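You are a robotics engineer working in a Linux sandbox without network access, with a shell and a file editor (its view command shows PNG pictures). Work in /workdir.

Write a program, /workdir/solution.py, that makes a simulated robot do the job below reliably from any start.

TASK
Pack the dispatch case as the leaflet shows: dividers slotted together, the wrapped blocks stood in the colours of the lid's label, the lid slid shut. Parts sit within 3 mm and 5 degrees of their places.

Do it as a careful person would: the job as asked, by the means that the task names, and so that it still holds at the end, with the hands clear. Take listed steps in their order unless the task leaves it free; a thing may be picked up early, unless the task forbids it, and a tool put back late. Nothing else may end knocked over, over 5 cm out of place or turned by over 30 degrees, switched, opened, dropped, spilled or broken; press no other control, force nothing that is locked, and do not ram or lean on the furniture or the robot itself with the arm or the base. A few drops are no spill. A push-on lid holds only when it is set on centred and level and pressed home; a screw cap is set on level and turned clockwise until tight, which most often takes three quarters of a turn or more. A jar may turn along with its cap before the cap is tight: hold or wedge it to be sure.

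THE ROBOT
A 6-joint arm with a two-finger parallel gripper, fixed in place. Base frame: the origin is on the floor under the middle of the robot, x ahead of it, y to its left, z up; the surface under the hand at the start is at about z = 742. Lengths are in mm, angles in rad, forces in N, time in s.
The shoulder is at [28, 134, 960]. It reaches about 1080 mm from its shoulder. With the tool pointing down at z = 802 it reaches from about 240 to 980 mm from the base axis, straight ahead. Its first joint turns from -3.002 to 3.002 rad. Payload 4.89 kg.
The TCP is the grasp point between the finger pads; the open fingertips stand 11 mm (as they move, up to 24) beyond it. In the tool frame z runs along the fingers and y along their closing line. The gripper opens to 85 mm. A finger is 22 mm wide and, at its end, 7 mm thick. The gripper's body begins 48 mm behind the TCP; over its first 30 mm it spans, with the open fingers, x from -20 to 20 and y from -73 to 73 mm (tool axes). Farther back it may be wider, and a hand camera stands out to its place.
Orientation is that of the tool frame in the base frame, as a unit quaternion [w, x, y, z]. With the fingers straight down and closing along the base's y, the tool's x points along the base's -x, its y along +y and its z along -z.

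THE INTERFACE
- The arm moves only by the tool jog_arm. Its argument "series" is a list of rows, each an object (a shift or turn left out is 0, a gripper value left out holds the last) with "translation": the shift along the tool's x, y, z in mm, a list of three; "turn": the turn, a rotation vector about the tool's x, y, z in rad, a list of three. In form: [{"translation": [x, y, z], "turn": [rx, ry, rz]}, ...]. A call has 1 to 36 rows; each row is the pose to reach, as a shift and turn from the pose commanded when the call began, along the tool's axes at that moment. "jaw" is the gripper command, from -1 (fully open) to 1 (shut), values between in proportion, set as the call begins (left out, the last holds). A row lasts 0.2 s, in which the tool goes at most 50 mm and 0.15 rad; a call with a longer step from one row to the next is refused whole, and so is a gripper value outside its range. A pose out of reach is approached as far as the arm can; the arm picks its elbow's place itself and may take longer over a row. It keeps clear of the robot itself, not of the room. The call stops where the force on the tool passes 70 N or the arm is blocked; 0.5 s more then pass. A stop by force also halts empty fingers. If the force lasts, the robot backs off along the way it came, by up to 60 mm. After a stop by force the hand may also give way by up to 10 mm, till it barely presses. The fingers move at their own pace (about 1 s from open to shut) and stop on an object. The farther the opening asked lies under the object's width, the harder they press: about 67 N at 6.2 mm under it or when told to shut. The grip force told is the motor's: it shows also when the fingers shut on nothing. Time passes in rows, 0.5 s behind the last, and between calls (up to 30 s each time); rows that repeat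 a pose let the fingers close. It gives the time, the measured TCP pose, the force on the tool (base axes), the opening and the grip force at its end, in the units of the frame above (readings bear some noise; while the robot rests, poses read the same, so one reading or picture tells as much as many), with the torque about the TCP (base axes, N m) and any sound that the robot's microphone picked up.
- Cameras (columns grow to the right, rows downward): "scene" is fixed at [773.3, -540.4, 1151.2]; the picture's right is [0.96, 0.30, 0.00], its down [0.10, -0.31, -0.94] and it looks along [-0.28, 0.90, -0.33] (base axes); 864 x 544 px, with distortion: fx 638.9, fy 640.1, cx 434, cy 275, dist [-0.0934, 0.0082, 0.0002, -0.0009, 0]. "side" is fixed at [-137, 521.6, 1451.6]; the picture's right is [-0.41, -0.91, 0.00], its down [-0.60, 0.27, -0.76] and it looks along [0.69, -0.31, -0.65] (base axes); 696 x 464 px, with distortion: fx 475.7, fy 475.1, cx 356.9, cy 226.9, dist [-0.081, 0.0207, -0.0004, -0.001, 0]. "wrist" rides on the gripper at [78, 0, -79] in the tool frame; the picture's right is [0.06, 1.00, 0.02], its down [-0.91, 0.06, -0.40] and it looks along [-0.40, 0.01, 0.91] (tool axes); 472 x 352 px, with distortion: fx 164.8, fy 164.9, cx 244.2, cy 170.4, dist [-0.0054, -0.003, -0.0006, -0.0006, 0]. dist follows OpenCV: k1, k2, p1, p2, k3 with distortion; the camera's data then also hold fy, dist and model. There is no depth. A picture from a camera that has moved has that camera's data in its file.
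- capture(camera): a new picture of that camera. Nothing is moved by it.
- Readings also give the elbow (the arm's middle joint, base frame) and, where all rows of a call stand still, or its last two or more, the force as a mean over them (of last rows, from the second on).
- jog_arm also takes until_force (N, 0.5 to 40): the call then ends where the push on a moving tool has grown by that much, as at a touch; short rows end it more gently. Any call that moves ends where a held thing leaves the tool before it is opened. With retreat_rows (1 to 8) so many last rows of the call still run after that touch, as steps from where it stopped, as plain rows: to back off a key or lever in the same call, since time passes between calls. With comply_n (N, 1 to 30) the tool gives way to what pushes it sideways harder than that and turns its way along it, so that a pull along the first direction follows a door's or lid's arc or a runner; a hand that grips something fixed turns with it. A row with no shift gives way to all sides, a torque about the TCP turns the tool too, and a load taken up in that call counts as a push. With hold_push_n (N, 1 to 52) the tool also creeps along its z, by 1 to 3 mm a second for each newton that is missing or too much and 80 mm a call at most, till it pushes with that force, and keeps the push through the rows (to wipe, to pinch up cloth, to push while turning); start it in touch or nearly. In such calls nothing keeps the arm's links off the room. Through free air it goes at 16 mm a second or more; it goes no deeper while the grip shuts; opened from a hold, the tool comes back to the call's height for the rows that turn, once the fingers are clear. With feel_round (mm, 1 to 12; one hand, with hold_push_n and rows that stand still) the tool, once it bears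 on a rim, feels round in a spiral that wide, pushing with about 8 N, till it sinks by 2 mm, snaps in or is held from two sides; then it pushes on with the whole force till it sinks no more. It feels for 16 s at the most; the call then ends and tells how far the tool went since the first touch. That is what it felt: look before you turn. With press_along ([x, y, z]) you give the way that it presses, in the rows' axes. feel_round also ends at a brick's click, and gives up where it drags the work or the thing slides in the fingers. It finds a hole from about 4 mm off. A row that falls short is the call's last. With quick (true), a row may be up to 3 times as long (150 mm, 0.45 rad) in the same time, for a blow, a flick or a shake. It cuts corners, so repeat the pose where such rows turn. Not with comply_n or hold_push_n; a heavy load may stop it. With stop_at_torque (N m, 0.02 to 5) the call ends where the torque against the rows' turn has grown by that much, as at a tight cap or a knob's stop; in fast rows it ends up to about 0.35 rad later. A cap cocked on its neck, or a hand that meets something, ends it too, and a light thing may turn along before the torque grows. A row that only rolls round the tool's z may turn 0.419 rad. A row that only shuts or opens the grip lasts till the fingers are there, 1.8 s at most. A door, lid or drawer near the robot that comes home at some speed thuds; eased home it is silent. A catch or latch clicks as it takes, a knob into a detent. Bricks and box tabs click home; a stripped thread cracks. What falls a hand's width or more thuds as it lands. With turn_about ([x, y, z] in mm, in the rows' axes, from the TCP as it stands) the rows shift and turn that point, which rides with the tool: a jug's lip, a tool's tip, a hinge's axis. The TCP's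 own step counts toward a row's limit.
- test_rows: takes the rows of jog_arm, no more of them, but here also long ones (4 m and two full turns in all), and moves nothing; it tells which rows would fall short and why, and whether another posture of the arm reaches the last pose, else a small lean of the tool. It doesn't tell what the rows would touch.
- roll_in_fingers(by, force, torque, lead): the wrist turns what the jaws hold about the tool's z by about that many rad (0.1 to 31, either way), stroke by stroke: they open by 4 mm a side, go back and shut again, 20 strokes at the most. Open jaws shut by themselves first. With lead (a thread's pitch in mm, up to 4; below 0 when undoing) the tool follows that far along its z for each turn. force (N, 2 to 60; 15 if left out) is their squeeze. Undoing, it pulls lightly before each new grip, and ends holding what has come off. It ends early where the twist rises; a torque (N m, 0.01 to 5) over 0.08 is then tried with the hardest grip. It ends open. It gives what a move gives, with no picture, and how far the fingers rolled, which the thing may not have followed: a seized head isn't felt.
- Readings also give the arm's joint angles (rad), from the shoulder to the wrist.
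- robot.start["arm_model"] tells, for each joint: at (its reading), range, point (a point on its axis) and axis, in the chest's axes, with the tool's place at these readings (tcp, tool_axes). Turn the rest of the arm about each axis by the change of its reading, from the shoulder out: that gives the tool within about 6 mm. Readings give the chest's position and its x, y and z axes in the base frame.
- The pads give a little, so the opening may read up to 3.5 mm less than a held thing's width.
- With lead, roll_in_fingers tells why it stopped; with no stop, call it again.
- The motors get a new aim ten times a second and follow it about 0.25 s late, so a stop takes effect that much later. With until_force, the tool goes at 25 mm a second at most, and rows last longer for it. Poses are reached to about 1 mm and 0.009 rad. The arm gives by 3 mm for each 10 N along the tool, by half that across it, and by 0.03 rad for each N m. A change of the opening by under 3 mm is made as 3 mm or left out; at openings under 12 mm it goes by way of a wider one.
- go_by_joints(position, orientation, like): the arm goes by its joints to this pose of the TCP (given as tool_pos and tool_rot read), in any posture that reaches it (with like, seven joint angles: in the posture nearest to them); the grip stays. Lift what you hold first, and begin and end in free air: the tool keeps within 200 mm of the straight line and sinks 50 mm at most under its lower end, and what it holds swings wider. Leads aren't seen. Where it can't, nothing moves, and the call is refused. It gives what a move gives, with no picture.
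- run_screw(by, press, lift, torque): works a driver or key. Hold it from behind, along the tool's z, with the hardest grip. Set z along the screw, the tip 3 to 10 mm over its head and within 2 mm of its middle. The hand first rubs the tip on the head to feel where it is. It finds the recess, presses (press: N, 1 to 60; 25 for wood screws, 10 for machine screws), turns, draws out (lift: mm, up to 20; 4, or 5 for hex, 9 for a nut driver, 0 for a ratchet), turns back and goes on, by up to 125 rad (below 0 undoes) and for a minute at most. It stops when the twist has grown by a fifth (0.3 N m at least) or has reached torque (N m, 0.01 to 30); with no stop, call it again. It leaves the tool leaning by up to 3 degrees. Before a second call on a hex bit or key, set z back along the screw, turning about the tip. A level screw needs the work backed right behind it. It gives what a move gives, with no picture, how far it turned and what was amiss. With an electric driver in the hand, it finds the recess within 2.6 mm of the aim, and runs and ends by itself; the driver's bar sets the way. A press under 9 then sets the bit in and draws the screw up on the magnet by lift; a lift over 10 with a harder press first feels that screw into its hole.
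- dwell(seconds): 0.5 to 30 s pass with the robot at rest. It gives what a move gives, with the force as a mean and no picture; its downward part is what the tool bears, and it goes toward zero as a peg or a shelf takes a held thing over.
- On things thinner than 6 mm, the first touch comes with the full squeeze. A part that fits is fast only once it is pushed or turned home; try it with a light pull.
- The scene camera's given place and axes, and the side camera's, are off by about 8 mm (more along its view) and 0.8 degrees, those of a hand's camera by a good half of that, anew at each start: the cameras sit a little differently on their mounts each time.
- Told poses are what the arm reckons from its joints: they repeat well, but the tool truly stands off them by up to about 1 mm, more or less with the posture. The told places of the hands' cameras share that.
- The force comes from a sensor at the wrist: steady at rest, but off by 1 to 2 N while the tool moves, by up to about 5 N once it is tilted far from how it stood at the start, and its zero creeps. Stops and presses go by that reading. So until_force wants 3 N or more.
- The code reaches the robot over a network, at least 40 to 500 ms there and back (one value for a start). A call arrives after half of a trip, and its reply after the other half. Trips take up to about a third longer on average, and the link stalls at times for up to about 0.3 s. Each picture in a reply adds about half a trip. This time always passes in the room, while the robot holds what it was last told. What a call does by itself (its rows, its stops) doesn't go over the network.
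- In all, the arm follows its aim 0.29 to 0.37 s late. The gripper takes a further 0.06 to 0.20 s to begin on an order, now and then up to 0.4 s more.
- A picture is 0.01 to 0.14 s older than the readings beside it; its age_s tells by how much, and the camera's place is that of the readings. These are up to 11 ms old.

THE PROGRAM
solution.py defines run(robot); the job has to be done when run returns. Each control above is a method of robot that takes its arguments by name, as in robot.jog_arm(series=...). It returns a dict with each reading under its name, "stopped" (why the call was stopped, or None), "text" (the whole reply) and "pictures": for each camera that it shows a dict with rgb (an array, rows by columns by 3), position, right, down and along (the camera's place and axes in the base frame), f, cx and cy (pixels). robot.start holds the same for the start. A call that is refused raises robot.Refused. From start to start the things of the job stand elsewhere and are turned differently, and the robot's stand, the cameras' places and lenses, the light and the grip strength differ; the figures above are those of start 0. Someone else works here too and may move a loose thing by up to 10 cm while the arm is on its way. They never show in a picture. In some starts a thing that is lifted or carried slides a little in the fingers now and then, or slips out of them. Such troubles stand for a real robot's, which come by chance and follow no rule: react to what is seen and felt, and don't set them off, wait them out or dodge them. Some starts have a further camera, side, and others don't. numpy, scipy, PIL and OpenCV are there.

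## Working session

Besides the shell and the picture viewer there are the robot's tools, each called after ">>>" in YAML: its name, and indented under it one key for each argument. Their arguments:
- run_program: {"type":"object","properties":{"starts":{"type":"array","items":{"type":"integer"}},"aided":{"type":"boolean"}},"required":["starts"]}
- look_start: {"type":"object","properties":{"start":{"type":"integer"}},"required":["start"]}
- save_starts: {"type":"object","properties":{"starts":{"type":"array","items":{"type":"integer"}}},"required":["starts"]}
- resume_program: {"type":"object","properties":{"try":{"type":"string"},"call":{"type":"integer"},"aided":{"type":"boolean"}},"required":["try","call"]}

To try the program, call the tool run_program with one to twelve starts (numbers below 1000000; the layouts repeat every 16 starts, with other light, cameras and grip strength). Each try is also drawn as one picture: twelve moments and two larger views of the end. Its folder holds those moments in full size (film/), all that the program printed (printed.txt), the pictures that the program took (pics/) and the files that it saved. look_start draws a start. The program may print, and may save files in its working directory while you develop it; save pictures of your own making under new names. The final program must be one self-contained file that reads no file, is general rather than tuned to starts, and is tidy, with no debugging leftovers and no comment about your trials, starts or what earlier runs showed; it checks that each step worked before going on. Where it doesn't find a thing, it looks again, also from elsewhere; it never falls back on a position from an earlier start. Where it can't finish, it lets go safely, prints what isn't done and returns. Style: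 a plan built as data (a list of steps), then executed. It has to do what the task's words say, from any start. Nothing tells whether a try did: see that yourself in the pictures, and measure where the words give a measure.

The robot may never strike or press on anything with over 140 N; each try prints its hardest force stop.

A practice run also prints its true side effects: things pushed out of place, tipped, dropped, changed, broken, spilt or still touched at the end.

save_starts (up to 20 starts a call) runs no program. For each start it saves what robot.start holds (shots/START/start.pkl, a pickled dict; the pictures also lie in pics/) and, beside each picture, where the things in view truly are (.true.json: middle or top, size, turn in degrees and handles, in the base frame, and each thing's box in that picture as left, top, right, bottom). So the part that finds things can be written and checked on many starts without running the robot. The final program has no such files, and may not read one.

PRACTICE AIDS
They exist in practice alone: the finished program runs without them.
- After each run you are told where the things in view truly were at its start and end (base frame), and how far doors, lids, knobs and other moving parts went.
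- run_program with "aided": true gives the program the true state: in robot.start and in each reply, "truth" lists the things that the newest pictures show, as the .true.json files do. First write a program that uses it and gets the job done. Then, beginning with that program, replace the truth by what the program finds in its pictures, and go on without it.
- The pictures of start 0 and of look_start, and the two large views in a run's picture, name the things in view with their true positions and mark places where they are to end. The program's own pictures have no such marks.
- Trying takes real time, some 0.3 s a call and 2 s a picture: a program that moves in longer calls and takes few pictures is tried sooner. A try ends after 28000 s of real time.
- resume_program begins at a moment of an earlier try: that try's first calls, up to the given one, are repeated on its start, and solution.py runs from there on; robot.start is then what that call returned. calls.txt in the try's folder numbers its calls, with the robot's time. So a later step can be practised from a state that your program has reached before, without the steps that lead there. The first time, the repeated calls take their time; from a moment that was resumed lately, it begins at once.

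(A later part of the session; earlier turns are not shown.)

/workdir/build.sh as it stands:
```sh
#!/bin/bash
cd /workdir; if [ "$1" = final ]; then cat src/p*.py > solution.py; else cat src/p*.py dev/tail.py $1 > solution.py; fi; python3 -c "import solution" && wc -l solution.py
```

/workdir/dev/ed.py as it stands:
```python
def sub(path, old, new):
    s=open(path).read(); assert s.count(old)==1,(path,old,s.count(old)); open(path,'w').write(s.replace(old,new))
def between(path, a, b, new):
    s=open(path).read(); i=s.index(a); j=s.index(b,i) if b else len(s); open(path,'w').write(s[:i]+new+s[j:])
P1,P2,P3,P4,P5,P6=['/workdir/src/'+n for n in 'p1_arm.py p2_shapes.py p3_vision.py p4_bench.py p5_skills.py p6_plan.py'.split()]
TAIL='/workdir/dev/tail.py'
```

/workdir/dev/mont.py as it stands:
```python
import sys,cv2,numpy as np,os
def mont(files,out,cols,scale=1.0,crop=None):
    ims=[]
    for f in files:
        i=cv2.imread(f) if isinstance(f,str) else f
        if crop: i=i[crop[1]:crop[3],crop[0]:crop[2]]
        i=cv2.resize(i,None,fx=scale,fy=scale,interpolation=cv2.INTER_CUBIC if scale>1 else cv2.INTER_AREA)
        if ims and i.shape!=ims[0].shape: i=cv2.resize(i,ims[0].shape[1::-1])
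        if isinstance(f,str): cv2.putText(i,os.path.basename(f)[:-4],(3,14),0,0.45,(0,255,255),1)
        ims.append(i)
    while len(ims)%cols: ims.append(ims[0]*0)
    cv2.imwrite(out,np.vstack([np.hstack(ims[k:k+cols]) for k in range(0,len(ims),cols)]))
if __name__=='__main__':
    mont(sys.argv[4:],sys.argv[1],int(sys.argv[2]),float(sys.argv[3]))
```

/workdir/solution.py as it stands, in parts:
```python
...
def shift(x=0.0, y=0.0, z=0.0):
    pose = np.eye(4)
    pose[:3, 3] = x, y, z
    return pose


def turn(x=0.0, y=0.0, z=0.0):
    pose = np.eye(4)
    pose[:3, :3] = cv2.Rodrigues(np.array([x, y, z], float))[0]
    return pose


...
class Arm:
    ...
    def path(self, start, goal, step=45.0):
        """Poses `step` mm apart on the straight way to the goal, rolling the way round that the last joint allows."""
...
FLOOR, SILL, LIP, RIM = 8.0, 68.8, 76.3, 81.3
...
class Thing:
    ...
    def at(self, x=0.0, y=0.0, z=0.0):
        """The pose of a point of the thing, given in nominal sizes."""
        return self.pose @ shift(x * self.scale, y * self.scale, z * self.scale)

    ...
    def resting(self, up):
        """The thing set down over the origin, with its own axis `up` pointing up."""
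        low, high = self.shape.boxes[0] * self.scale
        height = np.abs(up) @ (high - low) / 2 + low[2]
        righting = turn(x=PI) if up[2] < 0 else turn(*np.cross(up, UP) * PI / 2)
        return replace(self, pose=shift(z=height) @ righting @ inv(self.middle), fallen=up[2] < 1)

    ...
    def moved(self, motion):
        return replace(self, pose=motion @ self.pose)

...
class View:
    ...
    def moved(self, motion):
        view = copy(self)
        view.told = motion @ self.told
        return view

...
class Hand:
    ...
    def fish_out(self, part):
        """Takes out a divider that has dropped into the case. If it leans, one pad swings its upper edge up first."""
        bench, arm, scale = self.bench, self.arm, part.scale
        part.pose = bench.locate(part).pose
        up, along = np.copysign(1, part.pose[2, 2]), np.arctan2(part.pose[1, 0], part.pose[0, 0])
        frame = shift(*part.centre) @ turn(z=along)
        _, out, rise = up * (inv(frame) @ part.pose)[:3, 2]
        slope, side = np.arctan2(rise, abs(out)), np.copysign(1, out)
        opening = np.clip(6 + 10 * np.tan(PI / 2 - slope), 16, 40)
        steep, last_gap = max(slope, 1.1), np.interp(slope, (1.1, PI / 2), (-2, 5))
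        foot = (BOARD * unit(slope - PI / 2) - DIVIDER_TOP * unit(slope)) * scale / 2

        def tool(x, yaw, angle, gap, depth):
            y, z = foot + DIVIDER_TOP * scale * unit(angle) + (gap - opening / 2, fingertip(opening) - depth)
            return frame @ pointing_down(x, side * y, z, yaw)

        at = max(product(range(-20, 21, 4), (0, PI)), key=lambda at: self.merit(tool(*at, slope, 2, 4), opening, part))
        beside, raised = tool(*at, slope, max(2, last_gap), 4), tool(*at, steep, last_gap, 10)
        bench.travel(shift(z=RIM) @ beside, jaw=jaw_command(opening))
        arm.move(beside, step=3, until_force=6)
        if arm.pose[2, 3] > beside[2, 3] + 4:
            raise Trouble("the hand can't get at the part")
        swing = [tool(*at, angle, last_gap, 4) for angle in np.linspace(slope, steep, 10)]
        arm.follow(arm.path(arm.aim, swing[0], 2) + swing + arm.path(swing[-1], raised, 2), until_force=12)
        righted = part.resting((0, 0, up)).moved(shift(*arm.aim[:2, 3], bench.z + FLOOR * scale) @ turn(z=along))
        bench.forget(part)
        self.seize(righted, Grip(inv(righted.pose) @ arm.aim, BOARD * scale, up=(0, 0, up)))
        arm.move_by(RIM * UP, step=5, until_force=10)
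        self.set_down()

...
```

```bash
cd /workdir && cat > /tmp/e3.py <<'EOF'
import sys; sys.path.insert(0,'/workdir/dev')
from ed import *
sub(P5,'''        righted = part.resting((0, 0, up)).moved(shift(*arm.aim[:2, 3], bench.z + FLOOR * scale) @ turn(z=along))
''','''        under_tool = shift(*arm.aim[:2, 3], bench.z + FLOOR * scale) @ turn(z=along)
        righted = part.resting((0, 0, up)).moved(under_tool @ shift(x=-at[0]))
''')
EOF
python3 /tmp/e3.py && ./build.sh final && python3 dev/lint.py && sed -n '/def fish_out/,/def clear_way_to/p' solution.py
```

```text
2000 solution.py
unused {'fallen_divider_shape', 'divider_shape'}
unused methods set()
unknown set()
long lines []
    def fish_out(self, part):
        """Takes out a divider that has dropped into the case. If it leans, one pad swings its upper edge up first."""
        bench, arm, scale = self.bench, self.arm, part.scale
        part.pose = bench.locate(part).pose
        up, along = np.copysign(1, part.pose[2, 2]), np.arctan2(part.pose[1, 0], part.pose[0, 0])
        frame = shift(*part.centre) @ turn(z=along)
        _, out, rise = up * (inv(frame) @ part.pose)[:3, 2]
        slope, side = np.arctan2(rise, abs(out)), np.copysign(1, out)
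        opening = np.clip(6 + 10 * np.tan(PI / 2 - slope), 16, 40)
        steep, last_gap = max(slope, 1.1), np.interp(slope, (1.1, PI / 2), (-2, 5))
        foot = (BOARD * unit(slope - PI / 2) - DIVIDER_TOP * unit(slope)) * scale / 2

        def tool(x, yaw, angle, gap, depth):
            y, z = foot + DIVIDER_TOP * scale * unit(angle) + (gap - opening / 2, fingertip(opening) - depth)
            return frame @ pointing_down(x, side * y, z, yaw)

        at = max(product(range(-20, 21, 4), (0, PI)), key=lambda at: self.merit(tool(*at, slope, 2, 4), opening, part))
        beside, raised = tool(*at, slope, max(2, last_gap), 4), tool(*at, steep, last_gap, 10)
        bench.travel(shift(z=RIM) @ beside, jaw=jaw_command(opening))
        arm.move(beside, step=3, until_force=6)
        if arm.pose[2, 3] > beside[2, 3] + 4:
            raise Trouble("the hand can't get at the part")
        swing = [tool(*at, angle, last_gap, 4) for angle in np.linspace(slope, steep, 10)]
        arm.follow(arm.path(arm.aim, swing[0], 2) + swing + arm.path(swing[-1], raised, 2), until_force=12)
        under_tool = shift(*arm.aim[:2, 3], bench.z + FLOOR * scale) @ turn(z=along)
        righted = part.resting((0, 0, up)).moved(under_tool @ shift(x=-at[0]))
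        bench.forget(part)
        self.seize(righted, Grip(inv(righted.pose) @ arm.aim, BOARD * scale, up=(0, 0, up)))
        arm.move_by(RIM * UP, step=5, until_force=10)
        self.set_down()

    def clear_way_to(self, *parts):
```

>>> run_program:
  starts: [4006,4024,4035,4048,4065,4082,4100,4117,4135,4153,4170,4187]

```text
start 4006: the program ran to its end; ended at 1318 s after 749 calls; force stops 0; side effects: none; picture: runs/049_start4006/film.png
truly, at the start (base frame, mm): dispatch case middle [277.0, 640.0, 787.0], turned 101.0 degrees; long divider middle [0.0, 510.0, 767.0], turned 1.0 degrees; long divider middle [-1.0, 578.0, 767.0], turned -179.0 degrees; short divider middle [-2.0, 612.0, 767.0], turned 1.0 degrees; short divider middle [-1.0, 544.0, 767.0], turned 1.0 degrees; short divider middle [-2.0, 646.0, 767.0], turned -179.0 degrees; copper wrapped block middle [501.0, 424.0, 775.0], turned 103.0 degrees; silver wrapped block middle [156.0, 555.0, 775.0], turned 23.0 degrees; dark wrapped block middle [576.0, 600.0, 775.0], turned 39.0 degrees; silver wrapped block middle [549.0, 723.0, 775.0], turned -103.0 degrees; dark wrapped block middle [425.0, 399.0, 775.0], turned -25.0 degrees; copper wrapped block middle [353.0, 526.0, 775.0], turned 116.0 degrees; copper wrapped block middle [437.0, 485.0, 775.0], turned 142.0 degrees; dark wrapped block middle [512.0, 490.0, 775.0], turned -128.0 degrees; silver wrapped block middle [84.0, 608.0, 775.0], turned 138.0 degrees; dark wrapped block middle [455.0, 573.0, 775.0], turned 159.0 degrees
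truly, at the end (base frame, mm): dispatch case middle [259.0, 589.0, 787.0], turned 126.0 degrees; long divider middle [245.0, 579.0, 771.0], turned 126.0 degrees; long divider middle [272.0, 599.0, 771.0], turned -54.0 degrees; short divider middle [239.0, 617.0, 771.0], turned 36.0 degrees; short divider middle [259.0, 590.0, 771.0], turned 36.0 degrees; short divider middle [278.0, 561.0, 771.0], turned -144.0 degrees; copper wrapped block middle [257.0, 652.0, 783.0], turned 36.0 degrees; silver wrapped block middle [243.0, 555.0, 783.0], turned 36.0 degrees; dark wrapped block middle [291.0, 547.0, 783.0], turned 126.0 degrees; silver wrapped block middle [317.0, 568.0, 783.0], turned -54.0 degrees; dark wrapped block middle [297.0, 595.0, 783.0], turned -54.0 degrees; copper wrapped block middle [270.0, 576.0, 783.0], turned -144.0 degrees; copper wrapped block middle [263.0, 528.0, 783.0], turned -144.0 degrees; dark wrapped block middle [230.0, 631.0, 783.0], turned -54.0 degrees; silver wrapped block middle [278.0, 624.0, 783.0], turned 126.0 degrees; dark wrapped block middle [222.0, 583.0, 783.0], turned 126.0 degrees
find the parts and read the label: the case is not where it was
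The case is packed and shut.

start 4024: the program ran to its end; ended at 1120 s after 676 calls; force stops 0; side effects: none; picture: runs/049_start4024/film.png
truly, at the start (base frame, mm): dispatch case middle [575.0, 199.0, 776.0], turned -79.0 degrees; long divider middle [577.0, 419.0, 756.0], turned -88.0 degrees; long divider middle [613.0, 420.0, 756.0], turned -88.0 degrees; short divider middle [469.0, 415.0, 756.0], turned -88.0 degrees; short divider middle [505.0, 416.0, 756.0], turned -88.0 degrees; short divider middle [541.0, 418.0, 756.0], turned -88.0 degrees; copper wrapped block middle [556.0, -70.0, 765.0], turned 5.0 degrees; silver wrapped block middle [602.0, 23.0, 765.0], turned -61.0 degrees; dark wrapped block middle [652.0, 53.0, 765.0], turned 88.0 degrees; silver wrapped block middle [505.0, -88.0, 765.0], turned -123.0 degrees; dark wrapped block middle [444.0, 1.0, 765.0], turned -84.0 degrees; copper wrapped block middle [461.0, 47.0, 765.0], turned -2.0 degrees; copper wrapped block middle [696.0, -78.0, 765.0], turned 142.0 degrees; dark wrapped block middle [533.0, 23.0, 765.0], turned -87.0 degrees; silver wrapped block middle [408.0, -60.0, 765.0], turned -39.0 degrees; dark wrapped block middle [392.0, -204.0, 765.0], turned -35.0 degrees
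truly, at the end (base frame, mm): dispatch case middle [574.0, 199.0, 776.0], turned -78.0 degrees; long divider middle [592.0, 203.0, 760.0], turned 102.0 degrees; long divider middle [556.0, 196.0, 760.0], turned 102.0 degrees; short divider middle [581.0, 165.0, 760.0], turned -168.0 degrees; short divider middle [566.0, 235.0, 760.0], turned -168.0 degrees; short divider middle [574.0, 199.0, 760.0], turned -168.0 degrees; copper wrapped block middle [578.0, 182.0, 772.0], turned 102.0 degrees; silver wrapped block middle [621.0, 155.0, 772.0], turned -78.0 degrees; dark wrapped block middle [612.0, 189.0, 772.0], turned 102.0 degrees; silver wrapped block middle [606.0, 226.0, 772.0], turned -78.0 degrees; dark wrapped block middle [563.0, 254.0, 772.0], turned 102.0 degrees; copper wrapped block middle [570.0, 218.0, 772.0], turned 12.0 degrees; copper wrapped block middle [600.0, 260.0, 772.0], turned -168.0 degrees; dark wrapped block middle [585.0, 147.0, 772.0], turned -78.0 degrees; silver wrapped block middle [543.0, 175.0, 772.0], turned 12.0 degrees; dark wrapped block middle [536.0, 210.0, 772.0], turned 12.0 degrees
The case is packed and shut.

start 4035: the program ran to its end; ended at 1516 s after 863 calls; force stops 0; side effects: none; picture: runs/049_start4035/film.png
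truly, at the start (base frame, mm): dispatch case middle [339.0, 756.0, 788.0], turned 22.0 degrees; long divider middle [135.0, 749.0, 767.0], turned -4.0 degrees; long divider middle [128.0, 642.0, 767.0], turned -4.0 degrees; short divider middle [137.0, 785.0, 767.0], turned -4.0 degrees; short divider middle [123.0, 679.0, 767.0], turned -4.0 degrees; short divider middle [133.0, 713.0, 767.0], turned -4.0 degrees; copper wrapped block middle [722.0, 542.0, 776.0], turned 81.0 degrees; silver wrapped block middle [481.0, 841.0, 776.0], turned -128.0 degrees; dark wrapped block middle [461.0, 544.0, 776.0], turned 86.0 degrees; silver wrapped block middle [521.0, 611.0, 776.0], turned 176.0 degrees; dark wrapped block middle [645.0, 631.0, 776.0], turned -26.0 degrees; copper wrapped block middle [597.0, 663.0, 776.0], turned 153.0 degrees; copper wrapped block middle [603.0, 517.0, 776.0], turned -172.0 degrees; dark wrapped block middle [741.0, 744.0, 776.0], turned 139.0 degrees; silver wrapped block middle [594.0, 593.0, 776.0], turned 53.0 degrees; dark wrapped block middle [579.0, 754.0, 776.0], turned -160.0 degrees
truly, at the end (base frame, mm): dispatch case middle [364.0, 769.0, 788.0], turned 22.0 degrees; long divider middle [370.0, 753.0, 771.0], turned 22.0 degrees; long divider middle [357.0, 786.0, 771.0], turned 21.0 degrees; short divider middle [364.0, 770.0, 771.0], turned 112.0 degrees; short divider middle [330.0, 756.0, 771.0], turned 112.0 degrees; short divider middle [396.0, 783.0, 771.0], turned 111.0 degrees; copper wrapped block middle [347.0, 764.0, 784.0], turned 111.0 degrees; silver wrapped block middle [394.0, 742.0, 784.0], turned -68.0 degrees; dark wrapped block middle [313.0, 749.0, 784.0], turned 21.0 degrees; silver wrapped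 block middle [401.0, 823.0, 784.0], turned -157.0 degrees; dark wrapped block middle [369.0, 809.0, 784.0], turned 21.0 degrees; copper wrapped block middle [300.0, 784.0, 784.0], turned 112.0 degrees; copper wrapped block middle [380.0, 777.0, 784.0], turned 114.0 degrees; dark wrapped block middle [360.0, 728.0, 784.0], turned -159.0 degrees; silver wrapped block middle [334.0, 796.0, 784.0], turned 111.0 degrees; dark wrapped block middle [413.0, 790.0, 784.0], turned -159.0 degrees
find the parts and read the label: the case is not where it was
The case is packed and shut.

start 4048: the program ran to its end; ended at 1565 s after 863 calls; force stops 0; side effects: none; picture: runs/049_start4048/film.png
truly, at the start (base frame, mm): dispatch case middle [572.0, 422.0, 782.0], turned -37.0 degrees; long divider middle [365.0, 520.0, 762.0], turned -42.0 degrees; long divider middle [388.0, 545.0, 762.0], turned -42.0 degrees; short divider middle [309.0, 445.0, 758.0], turned -49.0 degrees; short divider middle [342.0, 495.0, 762.0], turned -42.0 degrees; short divider middle [411.0, 570.0, 762.0], turned -42.0 degrees; copper wrapped block middle [674.0, 86.0, 770.0], turned -166.0 degrees; silver wrapped block middle [723.0, 54.0, 770.0], turned -166.0 degrees; dark wrapped block middle [822.0, 149.0, 770.0], turned -7.0 degrees; silver wrapped block middle [692.0, 265.0, 770.0], turned 47.0 degrees; dark wrapped block middle [748.0, 178.0, 770.0], turned 139.0 degrees; copper wrapped block middle [538.0, 307.0, 770.0], turned 16.0 degrees; copper wrapped block middle [580.0, 80.0, 770.0], turned 61.0 degrees; dark wrapped block middle [671.0, 359.0, 770.0], turned -68.0 degrees; silver wrapped block middle [652.0, 26.0, 770.0], turned 34.0 degrees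; dark wrapped block middle [735.0, 313.0, 770.0], turned 126.0 degrees
truly, at the end (base frame, mm): dispatch case middle [571.0, 423.0, 782.0], turned -37.0 degrees; long divider middle [561.0, 410.0, 766.0], turned -37.0 degrees; long divider middle [581.0, 437.0, 766.0], turned -37.0 degrees; short divider middle [543.0, 444.0, 766.0], turned -127.0 degrees; short divider middle [571.0, 424.0, 766.0], turned 53.0 degrees; short divider middle [598.0, 403.0, 766.0], turned 53.0 degrees; copper wrapped block middle [585.0, 414.0, 778.0], turned -37.0 degrees; silver wrapped block middle [631.0, 418.0, 778.0], turned 52.0 degrees; dark wrapped block middle [537.0, 406.0, 778.0], turned 53.0 degrees; silver wrapped block middle [576.0, 461.0, 778.0], turned 53.0 degrees; dark wrapped block middle [611.0, 392.0, 778.0], turned 143.0 degrees; copper wrapped block middle [550.0, 481.0, 778.0], turned 53.0 degrees; copper wrapped block middle [591.0, 365.0, 778.0], turned 52.0 degrees; dark wrapped block middle [604.0, 440.0, 778.0], turned -37.0 degrees; silver wrapped block middle [510.0, 428.0, 778.0], turned 53.0 degrees; dark wrapped block middle [531.0, 453.0, 778.0], turned 53.0 degrees
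slot in long divider 1: the arm was stopped on its way
slot in long divider 2: the part has slipped out of the fingers
slot in short divider 2: the arm was stopped on its way
The case is packed and shut.

start 4065: the program ran to its end; ended at 1191 s after 680 calls; force stops 0; side effects: none; picture: runs/049_start4065/film.png
truly, at the start (base frame, mm): dispatch case middle [163.0, 667.0, 788.0], turned -173.0 degrees; long divider middle [-17.0, 620.0, 769.0], turned 4.0 degrees; long divider middle [-19.0, 654.0, 769.0], turned 4.0 degrees; short divider middle [-11.0, 520.0, 769.0], turned 4.0 degrees; short divider middle [-13.0, 554.0, 769.0], turned 4.0 degrees; short divider middle [-15.0, 587.0, 769.0], turned 4.0 degrees; copper wrapped block middle [336.0, 582.0, 777.0], turned 85.0 degrees; silver wrapped block middle [357.0, 644.0, 777.0], turned 128.0 degrees; dark wrapped block middle [473.0, 654.0, 777.0], turned -111.0 degrees; silver wrapped block middle [372.0, 542.0, 777.0], turned 120.0 degrees; dark wrapped block middle [426.0, 467.0, 777.0], turned 127.0 degrees; copper wrapped block middle [313.0, 656.0, 777.0], turned -95.0 degrees; copper wrapped block middle [473.0, 442.0, 777.0], turned -63.0 degrees; dark wrapped block middle [401.0, 733.0, 777.0], turned -9.0 degrees; silver wrapped block middle [551.0, 692.0, 777.0], turned -89.0 degrees; dark wrapped block middle [565.0, 516.0, 777.0], turned 105.0 degrees
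truly, at the end (base frame, mm): dispatch case middle [167.0, 668.0, 788.0], turned -173.0 degrees; long divider middle [169.0, 651.0, 773.0], turned 7.0 degrees; long divider middle [165.0, 684.0, 773.0], turned 8.0 degrees; short divider middle [167.0, 668.0, 773.0], turned 97.0 degrees; short divider middle [200.0, 672.0, 773.0], turned 97.0 degrees; short divider middle [134.0, 663.0, 773.0], turned 98.0 degrees; copper wrapped block middle [183.0, 669.0, 785.0], turned 97.0 degrees; silver wrapped block middle [213.0, 708.0, 785.0], turned -172.0 degrees; dark wrapped block middle [217.0, 674.0, 785.0], turned -173.0 degrees; silver wrapped block middle [121.0, 628.0, 785.0], turned -83.0 degrees; dark wrapped block middle [180.0, 703.0, 785.0], turned -82.0 degrees; copper wrapped block middle [150.0, 667.0, 785.0], turned 8.0 degrees; copper wrapped block middle [113.0, 695.0, 785.0], turned -83.0 degrees; dark wrapped block middle [118.0, 662.0, 785.0], turned -83.0 degrees; silver wrapped block middle [189.0, 636.0, 785.0], turned 7.0 degrees; dark wrapped block middle [155.0, 633.0, 785.0], turned -173.0 degrees
slot in short divider 3: the part has slipped out of the fingers
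The case is packed and shut.

start 4082: the program ran to its end; ended at 1665 s after 891 calls; force stops 0; side effects: none; picture: runs/049_start4082/film.png
truly, at the start (base frame, mm): dispatch case middle [303.0, 761.0, 777.0], turned -12.0 degrees; long divider middle [16.0, 650.0, 757.0], turned -3.0 degrees; long divider middle [24.0, 788.0, 757.0], turned -3.0 degrees; short divider middle [22.0, 753.0, 757.0], turned -3.0 degrees; short divider middle [18.0, 684.0, 757.0], turned -3.0 degrees; short divider middle [20.0, 719.0, 757.0], turned -3.0 degrees; copper wrapped block middle [476.0, 528.0, 766.0], turned 137.0 degrees; silver wrapped block middle [540.0, 850.0, 766.0], turned 120.0 degrees; dark wrapped block middle [513.0, 641.0, 766.0], turned 127.0 degrees; silver wrapped block middle [381.0, 597.0, 766.0], turned -112.0 degrees; dark wrapped block middle [593.0, 613.0, 766.0], turned -23.0 degrees; copper wrapped block middle [413.0, 538.0, 766.0], turned 93.0 degrees; copper wrapped block middle [143.0, 733.0, 766.0], turned -158.0 degrees; dark wrapped block middle [405.0, 663.0, 766.0], turned 145.0 degrees; silver wrapped block middle [546.0, 745.0, 766.0], turned -114.0 degrees; dark wrapped block middle [372.0, 524.0, 766.0], turned -172.0 degrees
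truly, at the end (base frame, mm): dispatch case middle [300.0, 762.0, 777.0], turned -12.0 degrees; long divider middle [296.0, 745.0, 761.0], turned -13.0 degrees; long divider middle [304.0, 779.0, 761.0], turned -13.0 degrees; short divider middle [300.0, 762.0, 761.0], turned 78.0 degrees; short divider middle [267.0, 770.0, 761.0], turned 78.0 degrees; short divider middle [334.0, 755.0, 761.0], turned 78.0 degrees; copper wrapped block middle [283.0, 766.0, 773.0], turned 167.0 degrees; silver wrapped block middle [309.0, 726.0, 773.0], turned 167.0 degrees; dark wrapped block middle [352.0, 752.0, 773.0], turned 78.0 degrees; silver wrapped block middle [242.0, 740.0, 773.0], turned -102.0 degrees; dark wrapped block middle [324.0, 793.0, 773.0], turned -12.0 degrees; copper wrapped block middle [317.0, 757.0, 773.0], turned 167.0 degrees; copper wrapped block middle [256.0, 809.0, 773.0], turned 167.0 degrees; dark wrapped block middle [250.0, 774.0, 773.0], turned 78.0 degrees; silver wrapped block middle [359.0, 786.0, 773.0], turned -103.0 degrees; dark wrapped block middle [276.0, 731.0, 773.0], turned -102.0 degrees
slot in short divider 3: the arm was stopped on its way
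The case is packed and shut.

start 4100: the program ran to its end; ended at 1395 s after 725 calls; force stops 0; side effects: none; picture: runs/049_start4100/film.png
truly, at the start (base frame, mm): dispatch case middle [239.0, 636.0, 786.0], turned 176.0 degrees; long divider middle [31.0, 610.0, 766.0], turned 177.0 degrees; long divider middle [35.0, 680.0, 766.0], turned -3.0 degrees; short divider middle [28.0, 540.0, 766.0], turned -3.0 degrees; short divider middle [30.0, 575.0, 766.0], turned -3.0 degrees; short divider middle [33.0, 645.0, 766.0], turned 177.0 degrees; copper wrapped block middle [582.0, 522.0, 774.0], turned 69.0 degrees; silver wrapped block middle [488.0, 615.0, 774.0], turned -58.0 degrees; dark wrapped block middle [367.0, 693.0, 774.0], turned 150.0 degrees; silver wrapped block middle [334.0, 549.0, 774.0], turned 159.0 degrees; dark wrapped block middle [514.0, 665.0, 774.0], turned -107.0 degrees; copper wrapped block middle [473.0, 408.0, 774.0], turned 71.0 degrees; copper wrapped block middle [450.0, 696.0, 774.0], turned 75.0 degrees; dark wrapped block middle [503.0, 486.0, 774.0], turned 75.0 degrees; silver wrapped block middle [530.0, 733.0, 774.0], turned 89.0 degrees; dark wrapped block middle [604.0, 572.0, 774.0], turned -173.0 degrees
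truly, at the end (base frame, mm): dispatch case middle [240.0, 635.0, 786.0], turned 176.0 degrees; long divider middle [240.0, 618.0, 769.0], turned 176.0 degrees; long divider middle [242.0, 653.0, 769.0], turned -4.0 degrees; short divider middle [241.0, 635.0, 769.0], turned 86.0 degrees; short divider middle [275.0, 634.0, 769.0], turned 86.0 degrees; short divider middle [205.0, 638.0, 769.0], turned -94.0 degrees; copper wrapped block middle [224.0, 636.0, 782.0], turned 86.0 degrees; silver wrapped block middle [185.0, 604.0, 782.0], turned -4.0 degrees; dark wrapped block middle [222.0, 601.0, 782.0], turned 176.0 degrees; silver wrapped block middle [225.0, 671.0, 782.0], turned -94.0 degrees; dark wrapped block middle [260.0, 669.0, 782.0], turned -94.0 degrees; copper wrapped block middle [191.0, 674.0, 782.0], turned 86.0 degrees; copper wrapped block middle [257.0, 635.0, 782.0], turned 86.0 degrees; dark wrapped block middle [293.0, 631.0, 782.0], turned -4.0 degrees; silver wrapped block middle [295.0, 668.0, 782.0], turned 86.0 degrees; dark wrapped block middle [189.0, 640.0, 782.0], turned 176.0 degrees
The case is packed and shut.

start 4117: the program ran to its end; ended at 1276 s after 756 calls; force stops 0; side effects: none; picture: runs/049_start4117/film.png
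truly, at the start (base frame, mm): dispatch case middle [316.0, 716.0, 783.0], turned 18.0 degrees; long divider middle [134.0, 733.0, 763.0], turned -3.0 degrees; long divider middle [136.0, 767.0, 763.0], turned -3.0 degrees; short divider middle [116.0, 611.0, 759.0], turned -2.0 degrees; short divider middle [131.0, 666.0, 763.0], turned -3.0 degrees; short divider middle [133.0, 699.0, 763.0], turned -3.0 degrees; copper wrapped block middle [638.0, 787.0, 771.0], turned -96.0 degrees; silver wrapped block middle [738.0, 660.0, 771.0], turned 72.0 degrees; dark wrapped block middle [723.0, 499.0, 771.0], turned -80.0 degrees; silver wrapped block middle [494.0, 670.0, 771.0], turned 143.0 degrees; dark wrapped block middle [588.0, 578.0, 771.0], turned -171.0 degrees; copper wrapped block middle [429.0, 762.0, 771.0], turned -94.0 degrees; copper wrapped block middle [577.0, 658.0, 771.0], turned -126.0 degrees; dark wrapped block middle [709.0, 730.0, 771.0], turned -10.0 degrees; silver wrapped block middle [688.0, 628.0, 771.0], turned 178.0 degrees; dark wrapped block middle [561.0, 742.0, 771.0], turned -61.0 degrees
truly, at the end (base frame, mm): dispatch case middle [315.0, 717.0, 783.0], turned 18.0 degrees; long divider middle [310.0, 733.0, 767.0], turned 18.0 degrees; long divider middle [320.0, 701.0, 767.0], turned 17.0 degrees; short divider middle [348.0, 727.0, 767.0], turned -72.0 degrees; short divider middle [282.0, 707.0, 767.0], turned 108.0 degrees; short divider middle [315.0, 717.0, 767.0], turned 108.0 degrees; copper wrapped block middle [332.0, 722.0, 779.0], turned -163.0 degrees; silver wrapped block middle [341.0, 689.0, 779.0], turned 108.0 degrees; dark wrapped block middle [364.0, 733.0, 779.0], turned -162.0 degrees; silver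 wrapped block middle [288.0, 745.0, 779.0], turned -163.0 degrees; dark wrapped block middle [267.0, 702.0, 779.0], turned 108.0 degrees; copper wrapped block middle [256.0, 734.0, 779.0], turned -73.0 degrees; copper wrapped block middle [299.0, 712.0, 779.0], turned -161.0 degrees; dark wrapped block middle [309.0, 679.0, 779.0], turned 17.0 degrees; silver wrapped block middle [353.0, 764.0, 779.0], turned -73.0 degrees; dark wrapped block middle [321.0, 754.0, 779.0], turned 18.0 degrees
The case is packed and shut.

start 4135: the program ran to its end; ended at 1259 s after 717 calls; force stops 0; side effects: none; picture: runs/049_start4135/film.png
truly, at the start (base frame, mm): dispatch case middle [605.0, 406.0, 772.0], turned -66.0 degrees; long divider middle [395.0, 568.0, 753.0], turned -41.0 degrees; long divider middle [418.0, 594.0, 753.0], turned -41.0 degrees; short divider middle [328.0, 491.0, 753.0], turned -41.0 degrees; short divider middle [351.0, 517.0, 753.0], turned -41.0 degrees; short divider middle [373.0, 542.0, 753.0], turned -41.0 degrees; copper wrapped block middle [652.0, 150.0, 761.0], turned -62.0 degrees; silver wrapped block middle [571.0, 170.0, 761.0], turned -66.0 degrees; dark wrapped block middle [787.0, 198.0, 761.0], turned -45.0 degrees; silver wrapped block middle [614.0, 195.0, 761.0], turned -33.0 degrees; dark wrapped block middle [670.0, 263.0, 761.0], turned 139.0 degrees; copper wrapped block middle [700.0, 19.0, 761.0], turned 120.0 degrees; copper wrapped block middle [703.0, 191.0, 761.0], turned -35.0 degrees; dark wrapped block middle [762.0, 154.0, 761.0], turned -66.0 degrees; silver wrapped block middle [397.0, 391.0, 761.0], turned 106.0 degrees; dark wrapped block middle [923.0, 262.0, 761.0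], turned 8.0 degrees
truly, at the end (base frame, mm): dispatch case middle [605.0, 409.0, 772.0], turned -66.0 degrees; long divider middle [621.0, 416.0, 756.0], turned 114.0 degrees; long divider middle [590.0, 402.0, 756.0], turned 114.0 degrees; short divider middle [605.0, 409.0, 756.0], turned 23.0 degrees; short divider middle [591.0, 440.0, 756.0], turned 24.0 degrees; short divider middle [619.0, 377.0, 756.0], turned 24.0 degrees; copper wrapped block middle [612.0, 393.0, 769.0], turned 24.0 degrees; silver wrapped block middle [580.0, 380.0, 769.0], turned -66.0 degrees; dark wrapped block middle [567.0, 411.0, 769.0], turned -67.0 degrees; silver wrapped block middle [554.0, 442.0, 769.0], turned 24.0 degrees; dark wrapped block middle [626.0, 362.0, 769.0], turned 24.0 degrees; copper wrapped block middle [594.0, 348.0, 769.0], turned -156.0 degrees; copper wrapped block middle [617.0, 470.0, 769.0], turned 24.0 degrees; dark wrapped block middle [586.0, 456.0, 769.0], turned 24.0 degrees; silver wrapped block middle [657.0, 376.0, 769.0], turned 113.0 degrees; dark wrapped block middle [643.0, 407.0, 769.0], turned 24.0 degrees
The case is packed and shut.

start 4153: the program ran to its end; ended at 1415 s after 751 calls; force stops 0; side effects: none; picture: runs/049_start4153/film.png
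truly, at the start (base frame, mm): dispatch case middle [227.0, 751.0, 782.0], turned -21.0 degrees; long divider middle [12.0, 728.0, 761.0], turned -5.0 degrees; long divider middle [15.0, 764.0, 761.0], turned -5.0 degrees; short divider middle [8.0, 620.0, 761.0], turned -5.0 degrees; short divider middle [6.0, 657.0, 761.0], turned -5.0 degrees; short divider middle [9.0, 692.0, 761.0], turned -5.0 degrees; copper wrapped block middle [609.0, 633.0, 770.0], turned 33.0 degrees; silver wrapped block middle [520.0, 629.0, 770.0], turned 168.0 degrees; dark wrapped block middle [471.0, 557.0, 770.0], turned -122.0 degrees; silver wrapped block middle [544.0, 533.0, 770.0], turned 118.0 degrees; dark wrapped block middle [303.0, 612.0, 770.0], turned 24.0 degrees; copper wrapped block middle [469.0, 723.0, 770.0], turned 115.0 degrees; copper wrapped block middle [416.0, 695.0, 770.0], turned 50.0 degrees; dark wrapped block middle [444.0, 484.0, 770.0], turned -157.0 degrees; silver wrapped block middle [400.0, 836.0, 770.0], turned -118.0 degrees; dark wrapped block middle [387.0, 609.0, 770.0], turned -67.0 degrees
truly, at the end (base frame, mm): dispatch case middle [226.0, 752.0, 782.0], turned -21.0 degrees; long divider middle [233.0, 769.0, 765.0], turned -21.0 degrees; long divider middle [220.0, 735.0, 765.0], turned -21.0 degrees; short divider middle [260.0, 740.0, 765.0], turned -112.0 degrees; short divider middle [193.0, 765.0, 765.0], turned 69.0 degrees; short divider middle [227.0, 752.0, 765.0], turned 69.0 degrees; copper wrapped block middle [244.0, 746.0, 778.0], turned 68.0 degrees; silver wrapped block middle [290.0, 766.0, 778.0], turned 159.0 degrees; dark wrapped block middle [257.0, 779.0, 778.0], turned -112.0 degrees; silver wrapped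 block middle [222.0, 793.0, 778.0], turned 159.0 degrees; dark wrapped block middle [276.0, 732.0, 778.0], turned -21.0 degrees; copper wrapped block middle [210.0, 759.0, 778.0], turned 159.0 degrees; copper wrapped block middle [189.0, 805.0, 778.0], turned 69.0 degrees; dark wrapped block middle [197.0, 725.0, 778.0], turned 158.0 degrees; silver wrapped block middle [163.0, 738.0, 778.0], turned -112.0 degrees; dark wrapped block middle [176.0, 771.0, 778.0], turned 69.0 degrees
slot in short divider 3: the arm was stopped on its way
The case is packed and shut.

start 4170: the program ran to its end; ended at 1281 s after 787 calls; force stops 0; side effects: none; picture: runs/049_start4170/film.png
truly, at the start (base frame, mm): dispatch case middle [291.0, 717.0, 779.0], turned -3.0 degrees; long divider middle [100.0, 759.0, 759.0], turned -4.0 degrees; long divider middle [95.0, 690.0, 759.0], turned 176.0 degrees; short divider middle [93.0, 656.0, 759.0], turned -4.0 degrees; short divider middle [97.0, 724.0, 759.0], turned 176.0 degrees; short divider middle [102.0, 793.0, 759.0], turned -4.0 degrees; copper wrapped block middle [640.0, 512.0, 767.0], turned 178.0 degrees; silver wrapped block middle [672.0, 801.0, 767.0], turned 114.0 degrees; dark wrapped block middle [556.0, 553.0, 767.0], turned 106.0 degrees; silver wrapped block middle [635.0, 673.0, 767.0], turned 25.0 degrees; dark wrapped block middle [544.0, 793.0, 767.0], turned 69.0 degrees; copper wrapped block middle [500.0, 598.0, 767.0], turned -10.0 degrees; copper wrapped block middle [612.0, 765.0, 767.0], turned -138.0 degrees; dark wrapped block middle [689.0, 621.0, 767.0], turned 174.0 degrees; silver wrapped block middle [673.0, 691.0, 767.0], turned -62.0 degrees; dark wrapped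 block middle [483.0, 711.0, 767.0], turned -164.0 degrees
truly, at the end (base frame, mm): dispatch case middle [287.0, 719.0, 779.0], turned -3.0 degrees; long divider middle [288.0, 736.0, 763.0], turned -3.0 degrees; long divider middle [287.0, 702.0, 763.0], turned 177.0 degrees; short divider middle [322.0, 717.0, 763.0], turned 88.0 degrees; short divider middle [253.0, 721.0, 763.0], turned -93.0 degrees; short divider middle [287.0, 718.0, 763.0], turned 87.0 degrees; copper wrapped block middle [305.0, 719.0, 775.0], turned 177.0 degrees; silver wrapped block middle [303.0, 685.0, 775.0], turned 178.0 degrees; dark wrapped block middle [340.0, 716.0, 775.0], turned 87.0 degrees; silver wrapped block middle [271.0, 755.0, 775.0], turned 87.0 degrees; dark wrapped block middle [268.0, 686.0, 775.0], turned 88.0 degrees; copper wrapped block middle [236.0, 756.0, 775.0], turned -3.0 degrees; copper wrapped block middle [338.0, 683.0, 775.0], turned -93.0 degrees; dark wrapped block middle [236.0, 721.0, 775.0], turned 178.0 degrees; silver wrapped block middle [234.0, 688.0, 775.0], turned -3.0 degrees; dark wrapped block middle [307.0, 753.0, 775.0], turned -93.0 degrees
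The case is packed and shut.

start 4187: the program ran to its end; ended at 1226 s after 669 calls; force stops 0; side effects: none; picture: runs/049_start4187/film.png
truly, at the start (base frame, mm): dispatch case middle [585.0, 320.0, 774.0], turned -44.0 degrees; long divider middle [425.0, 517.0, 754.0], turned 137.0 degrees; long divider middle [379.0, 467.0, 754.0], turned -43.0 degrees; short divider middle [333.0, 417.0, 754.0], turned -43.0 degrees; short divider middle [356.0, 442.0, 754.0], turned -43.0 degrees; short divider middle [402.0, 492.0, 754.0], turned 137.0 degrees; copper wrapped block middle [571.0, 79.0, 763.0], turned -97.0 degrees; silver wrapped block middle [804.0, 147.0, 763.0], turned -95.0 degrees; dark wrapped block middle [697.0, -1.0, 763.0], turned 68.0 degrees; silver wrapped block middle [632.0, 23.0, 763.0], turned -63.0 degrees; dark wrapped block middle [741.0, 168.0, 763.0], turned -41.0 degrees; copper wrapped block middle [758.0, 233.0, 763.0], turned -150.0 degrees; copper wrapped block middle [777.0, 29.0, 763.0], turned 19.0 degrees; dark wrapped block middle [711.0, 272.0, 763.0], turned 158.0 degrees; silver wrapped block middle [636.0, 158.0, 763.0], turned 163.0 degrees; dark wrapped block middle [577.0, 195.0, 763.0], turned -103.0 degrees
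truly, at the end (base frame, mm): dispatch case middle [584.0, 321.0, 774.0], turned -44.0 degrees; long divider middle [572.0, 309.0, 758.0], turned 136.0 degrees; long divider middle [596.0, 334.0, 758.0], turned -44.0 degrees; short divider middle [609.0, 298.0, 758.0], turned 46.0 degrees; short divider middle [560.0, 345.0, 758.0], turned 46.0 degrees; short divider middle [584.0, 321.0, 758.0], turned -134.0 degrees; copper wrapped block middle [598.0, 261.0, 770.0], turned 47.0 degrees; silver wrapped block middle [644.0, 310.0, 770.0], turned -43.0 degrees; dark wrapped block middle [545.0, 357.0, 770.0], turned 46.0 degrees; silver wrapped block middle [525.0, 333.0, 770.0], turned -44.0 degrees; dark wrapped block middle [548.0, 308.0, 770.0], turned 47.0 degrees; copper wrapped block middle [570.0, 381.0, 770.0], turned -134.0 degrees; copper wrapped block middle [595.0, 309.0, 770.0], turned 46.0 degrees; dark wrapped block middle [619.0, 286.0, 770.0], turned 135.0 degrees; silver wrapped block middle [596.0, 358.0, 770.0], turned -134.0 degrees; dark wrapped block middle [620.0, 333.0, 770.0], turned -44.0 degrees
The case is packed and shut.
```

```bash
cd /workdir && cp -r src old/src_049 && cp solution.py old/solution_049.py; ls runs/049_start4048; head -5 runs/049_start4048/calls.txt; for s in 4048 4082 4153 4065; do echo == $s; grep -n -i -E "left the|leaves|thud|slip" runs/049_start$s/calls.txt | cut -c1-260 | head; done; cat dev/ends.py; python3 dev/ends.py 049 4006 4024 4035 4048 4065 4082 4100 4117 4135 4153 4170 4187
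```

```text
calls.txt
film
film.png
pics
printed.txt
solution.py
1 4.5 s jog_arm
2 4.5 s capture
3 10.8 s jog_arm
4 10.9 s capture
5 15.2 s jog_arm
== 4048
== 4082
== 4153
== 4065
import sys,cv2,glob,numpy as np
sys.path.insert(0,'/workdir/dev')
from mont import mont
ims=[]
for n in sys.argv[2:]:
    im=cv2.imread(f'/workdir/runs/{sys.argv[1]}_start{n}/film.png')[600:].copy(); cv2.putText(im,n,(5,25),0,1,(0,0,255),2); ims.append(im)
mont(ims,'/workdir/dev/a.png',1)
```

View /workdir/dev/a.png

```text
read_image /workdir/dev/a.png failed: ret.returncode=1, ret.stderr=b'convert: the picture is 1280x4800 pixels; each side may be at most 4096\n'
```

```bash
cd /workdir && python3 dev/ends.py 049 4006 4024 4035 4048 && cp dev/a.png dev/e1.png && python3 dev/ends.py 049 4065 4082 4100 4117 && cp dev/a.png dev/e2.png && python3 dev/ends.py 049 4135 4153 4170 4187 && cp dev/a.png dev/e3.png; cat dev/mont.py; ls runs/049_start4048/pics | tail -30
```

```text
import sys,cv2,numpy as np,os
def mont(files,out,cols,scale=1.0,crop=None):
    ims=[]
    for f in files:
        i=cv2.imread(f) if isinstance(f,str) else f
        if crop: i=i[crop[1]:crop[3],crop[0]:crop[2]]
        i=cv2.resize(i,None,fx=scale,fy=scale,interpolation=cv2.INTER_CUBIC if scale>1 else cv2.INTER_AREA)
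        if ims and i.shape!=ims[0].shape: i=cv2.resize(i,ims[0].shape[1::-1])
        if isinstance(f,str): cv2.putText(i,os.path.basename(f)[:-4],(3,14),0,0.45,(0,255,255),1)
        ims.append(i)
    while len(ims)%cols: ims.append(ims[0]*0)
    cv2.imwrite(out,np.vstack([np.hstack(ims[k:k+cols]) for k in range(0,len(ims),cols)]))
if __name__=='__main__':
    mont(sys.argv[4:],sys.argv[1],int(sys.argv[2]),float(sys.argv[3]))
874_wrist.json
874_wrist.png
876_wrist.json
876_wrist.png
878_wrist.json
878_wrist.png
880_wrist.json
880_wrist.png
882_wrist.json
882_wrist.png
884_wrist.json
884_wrist.png
886_wrist.json
886_wrist.png
888_wrist.json
888_wrist.png
890_wrist.json
890_wrist.png
896_wrist.json
896_wrist.png
898_wrist.json
898_wrist.png
900_wrist.json
900_wrist.png
908_wrist.json
908_wrist.png
910_wrist.json
910_wrist.png
918_wrist.json
918_wrist.png
```

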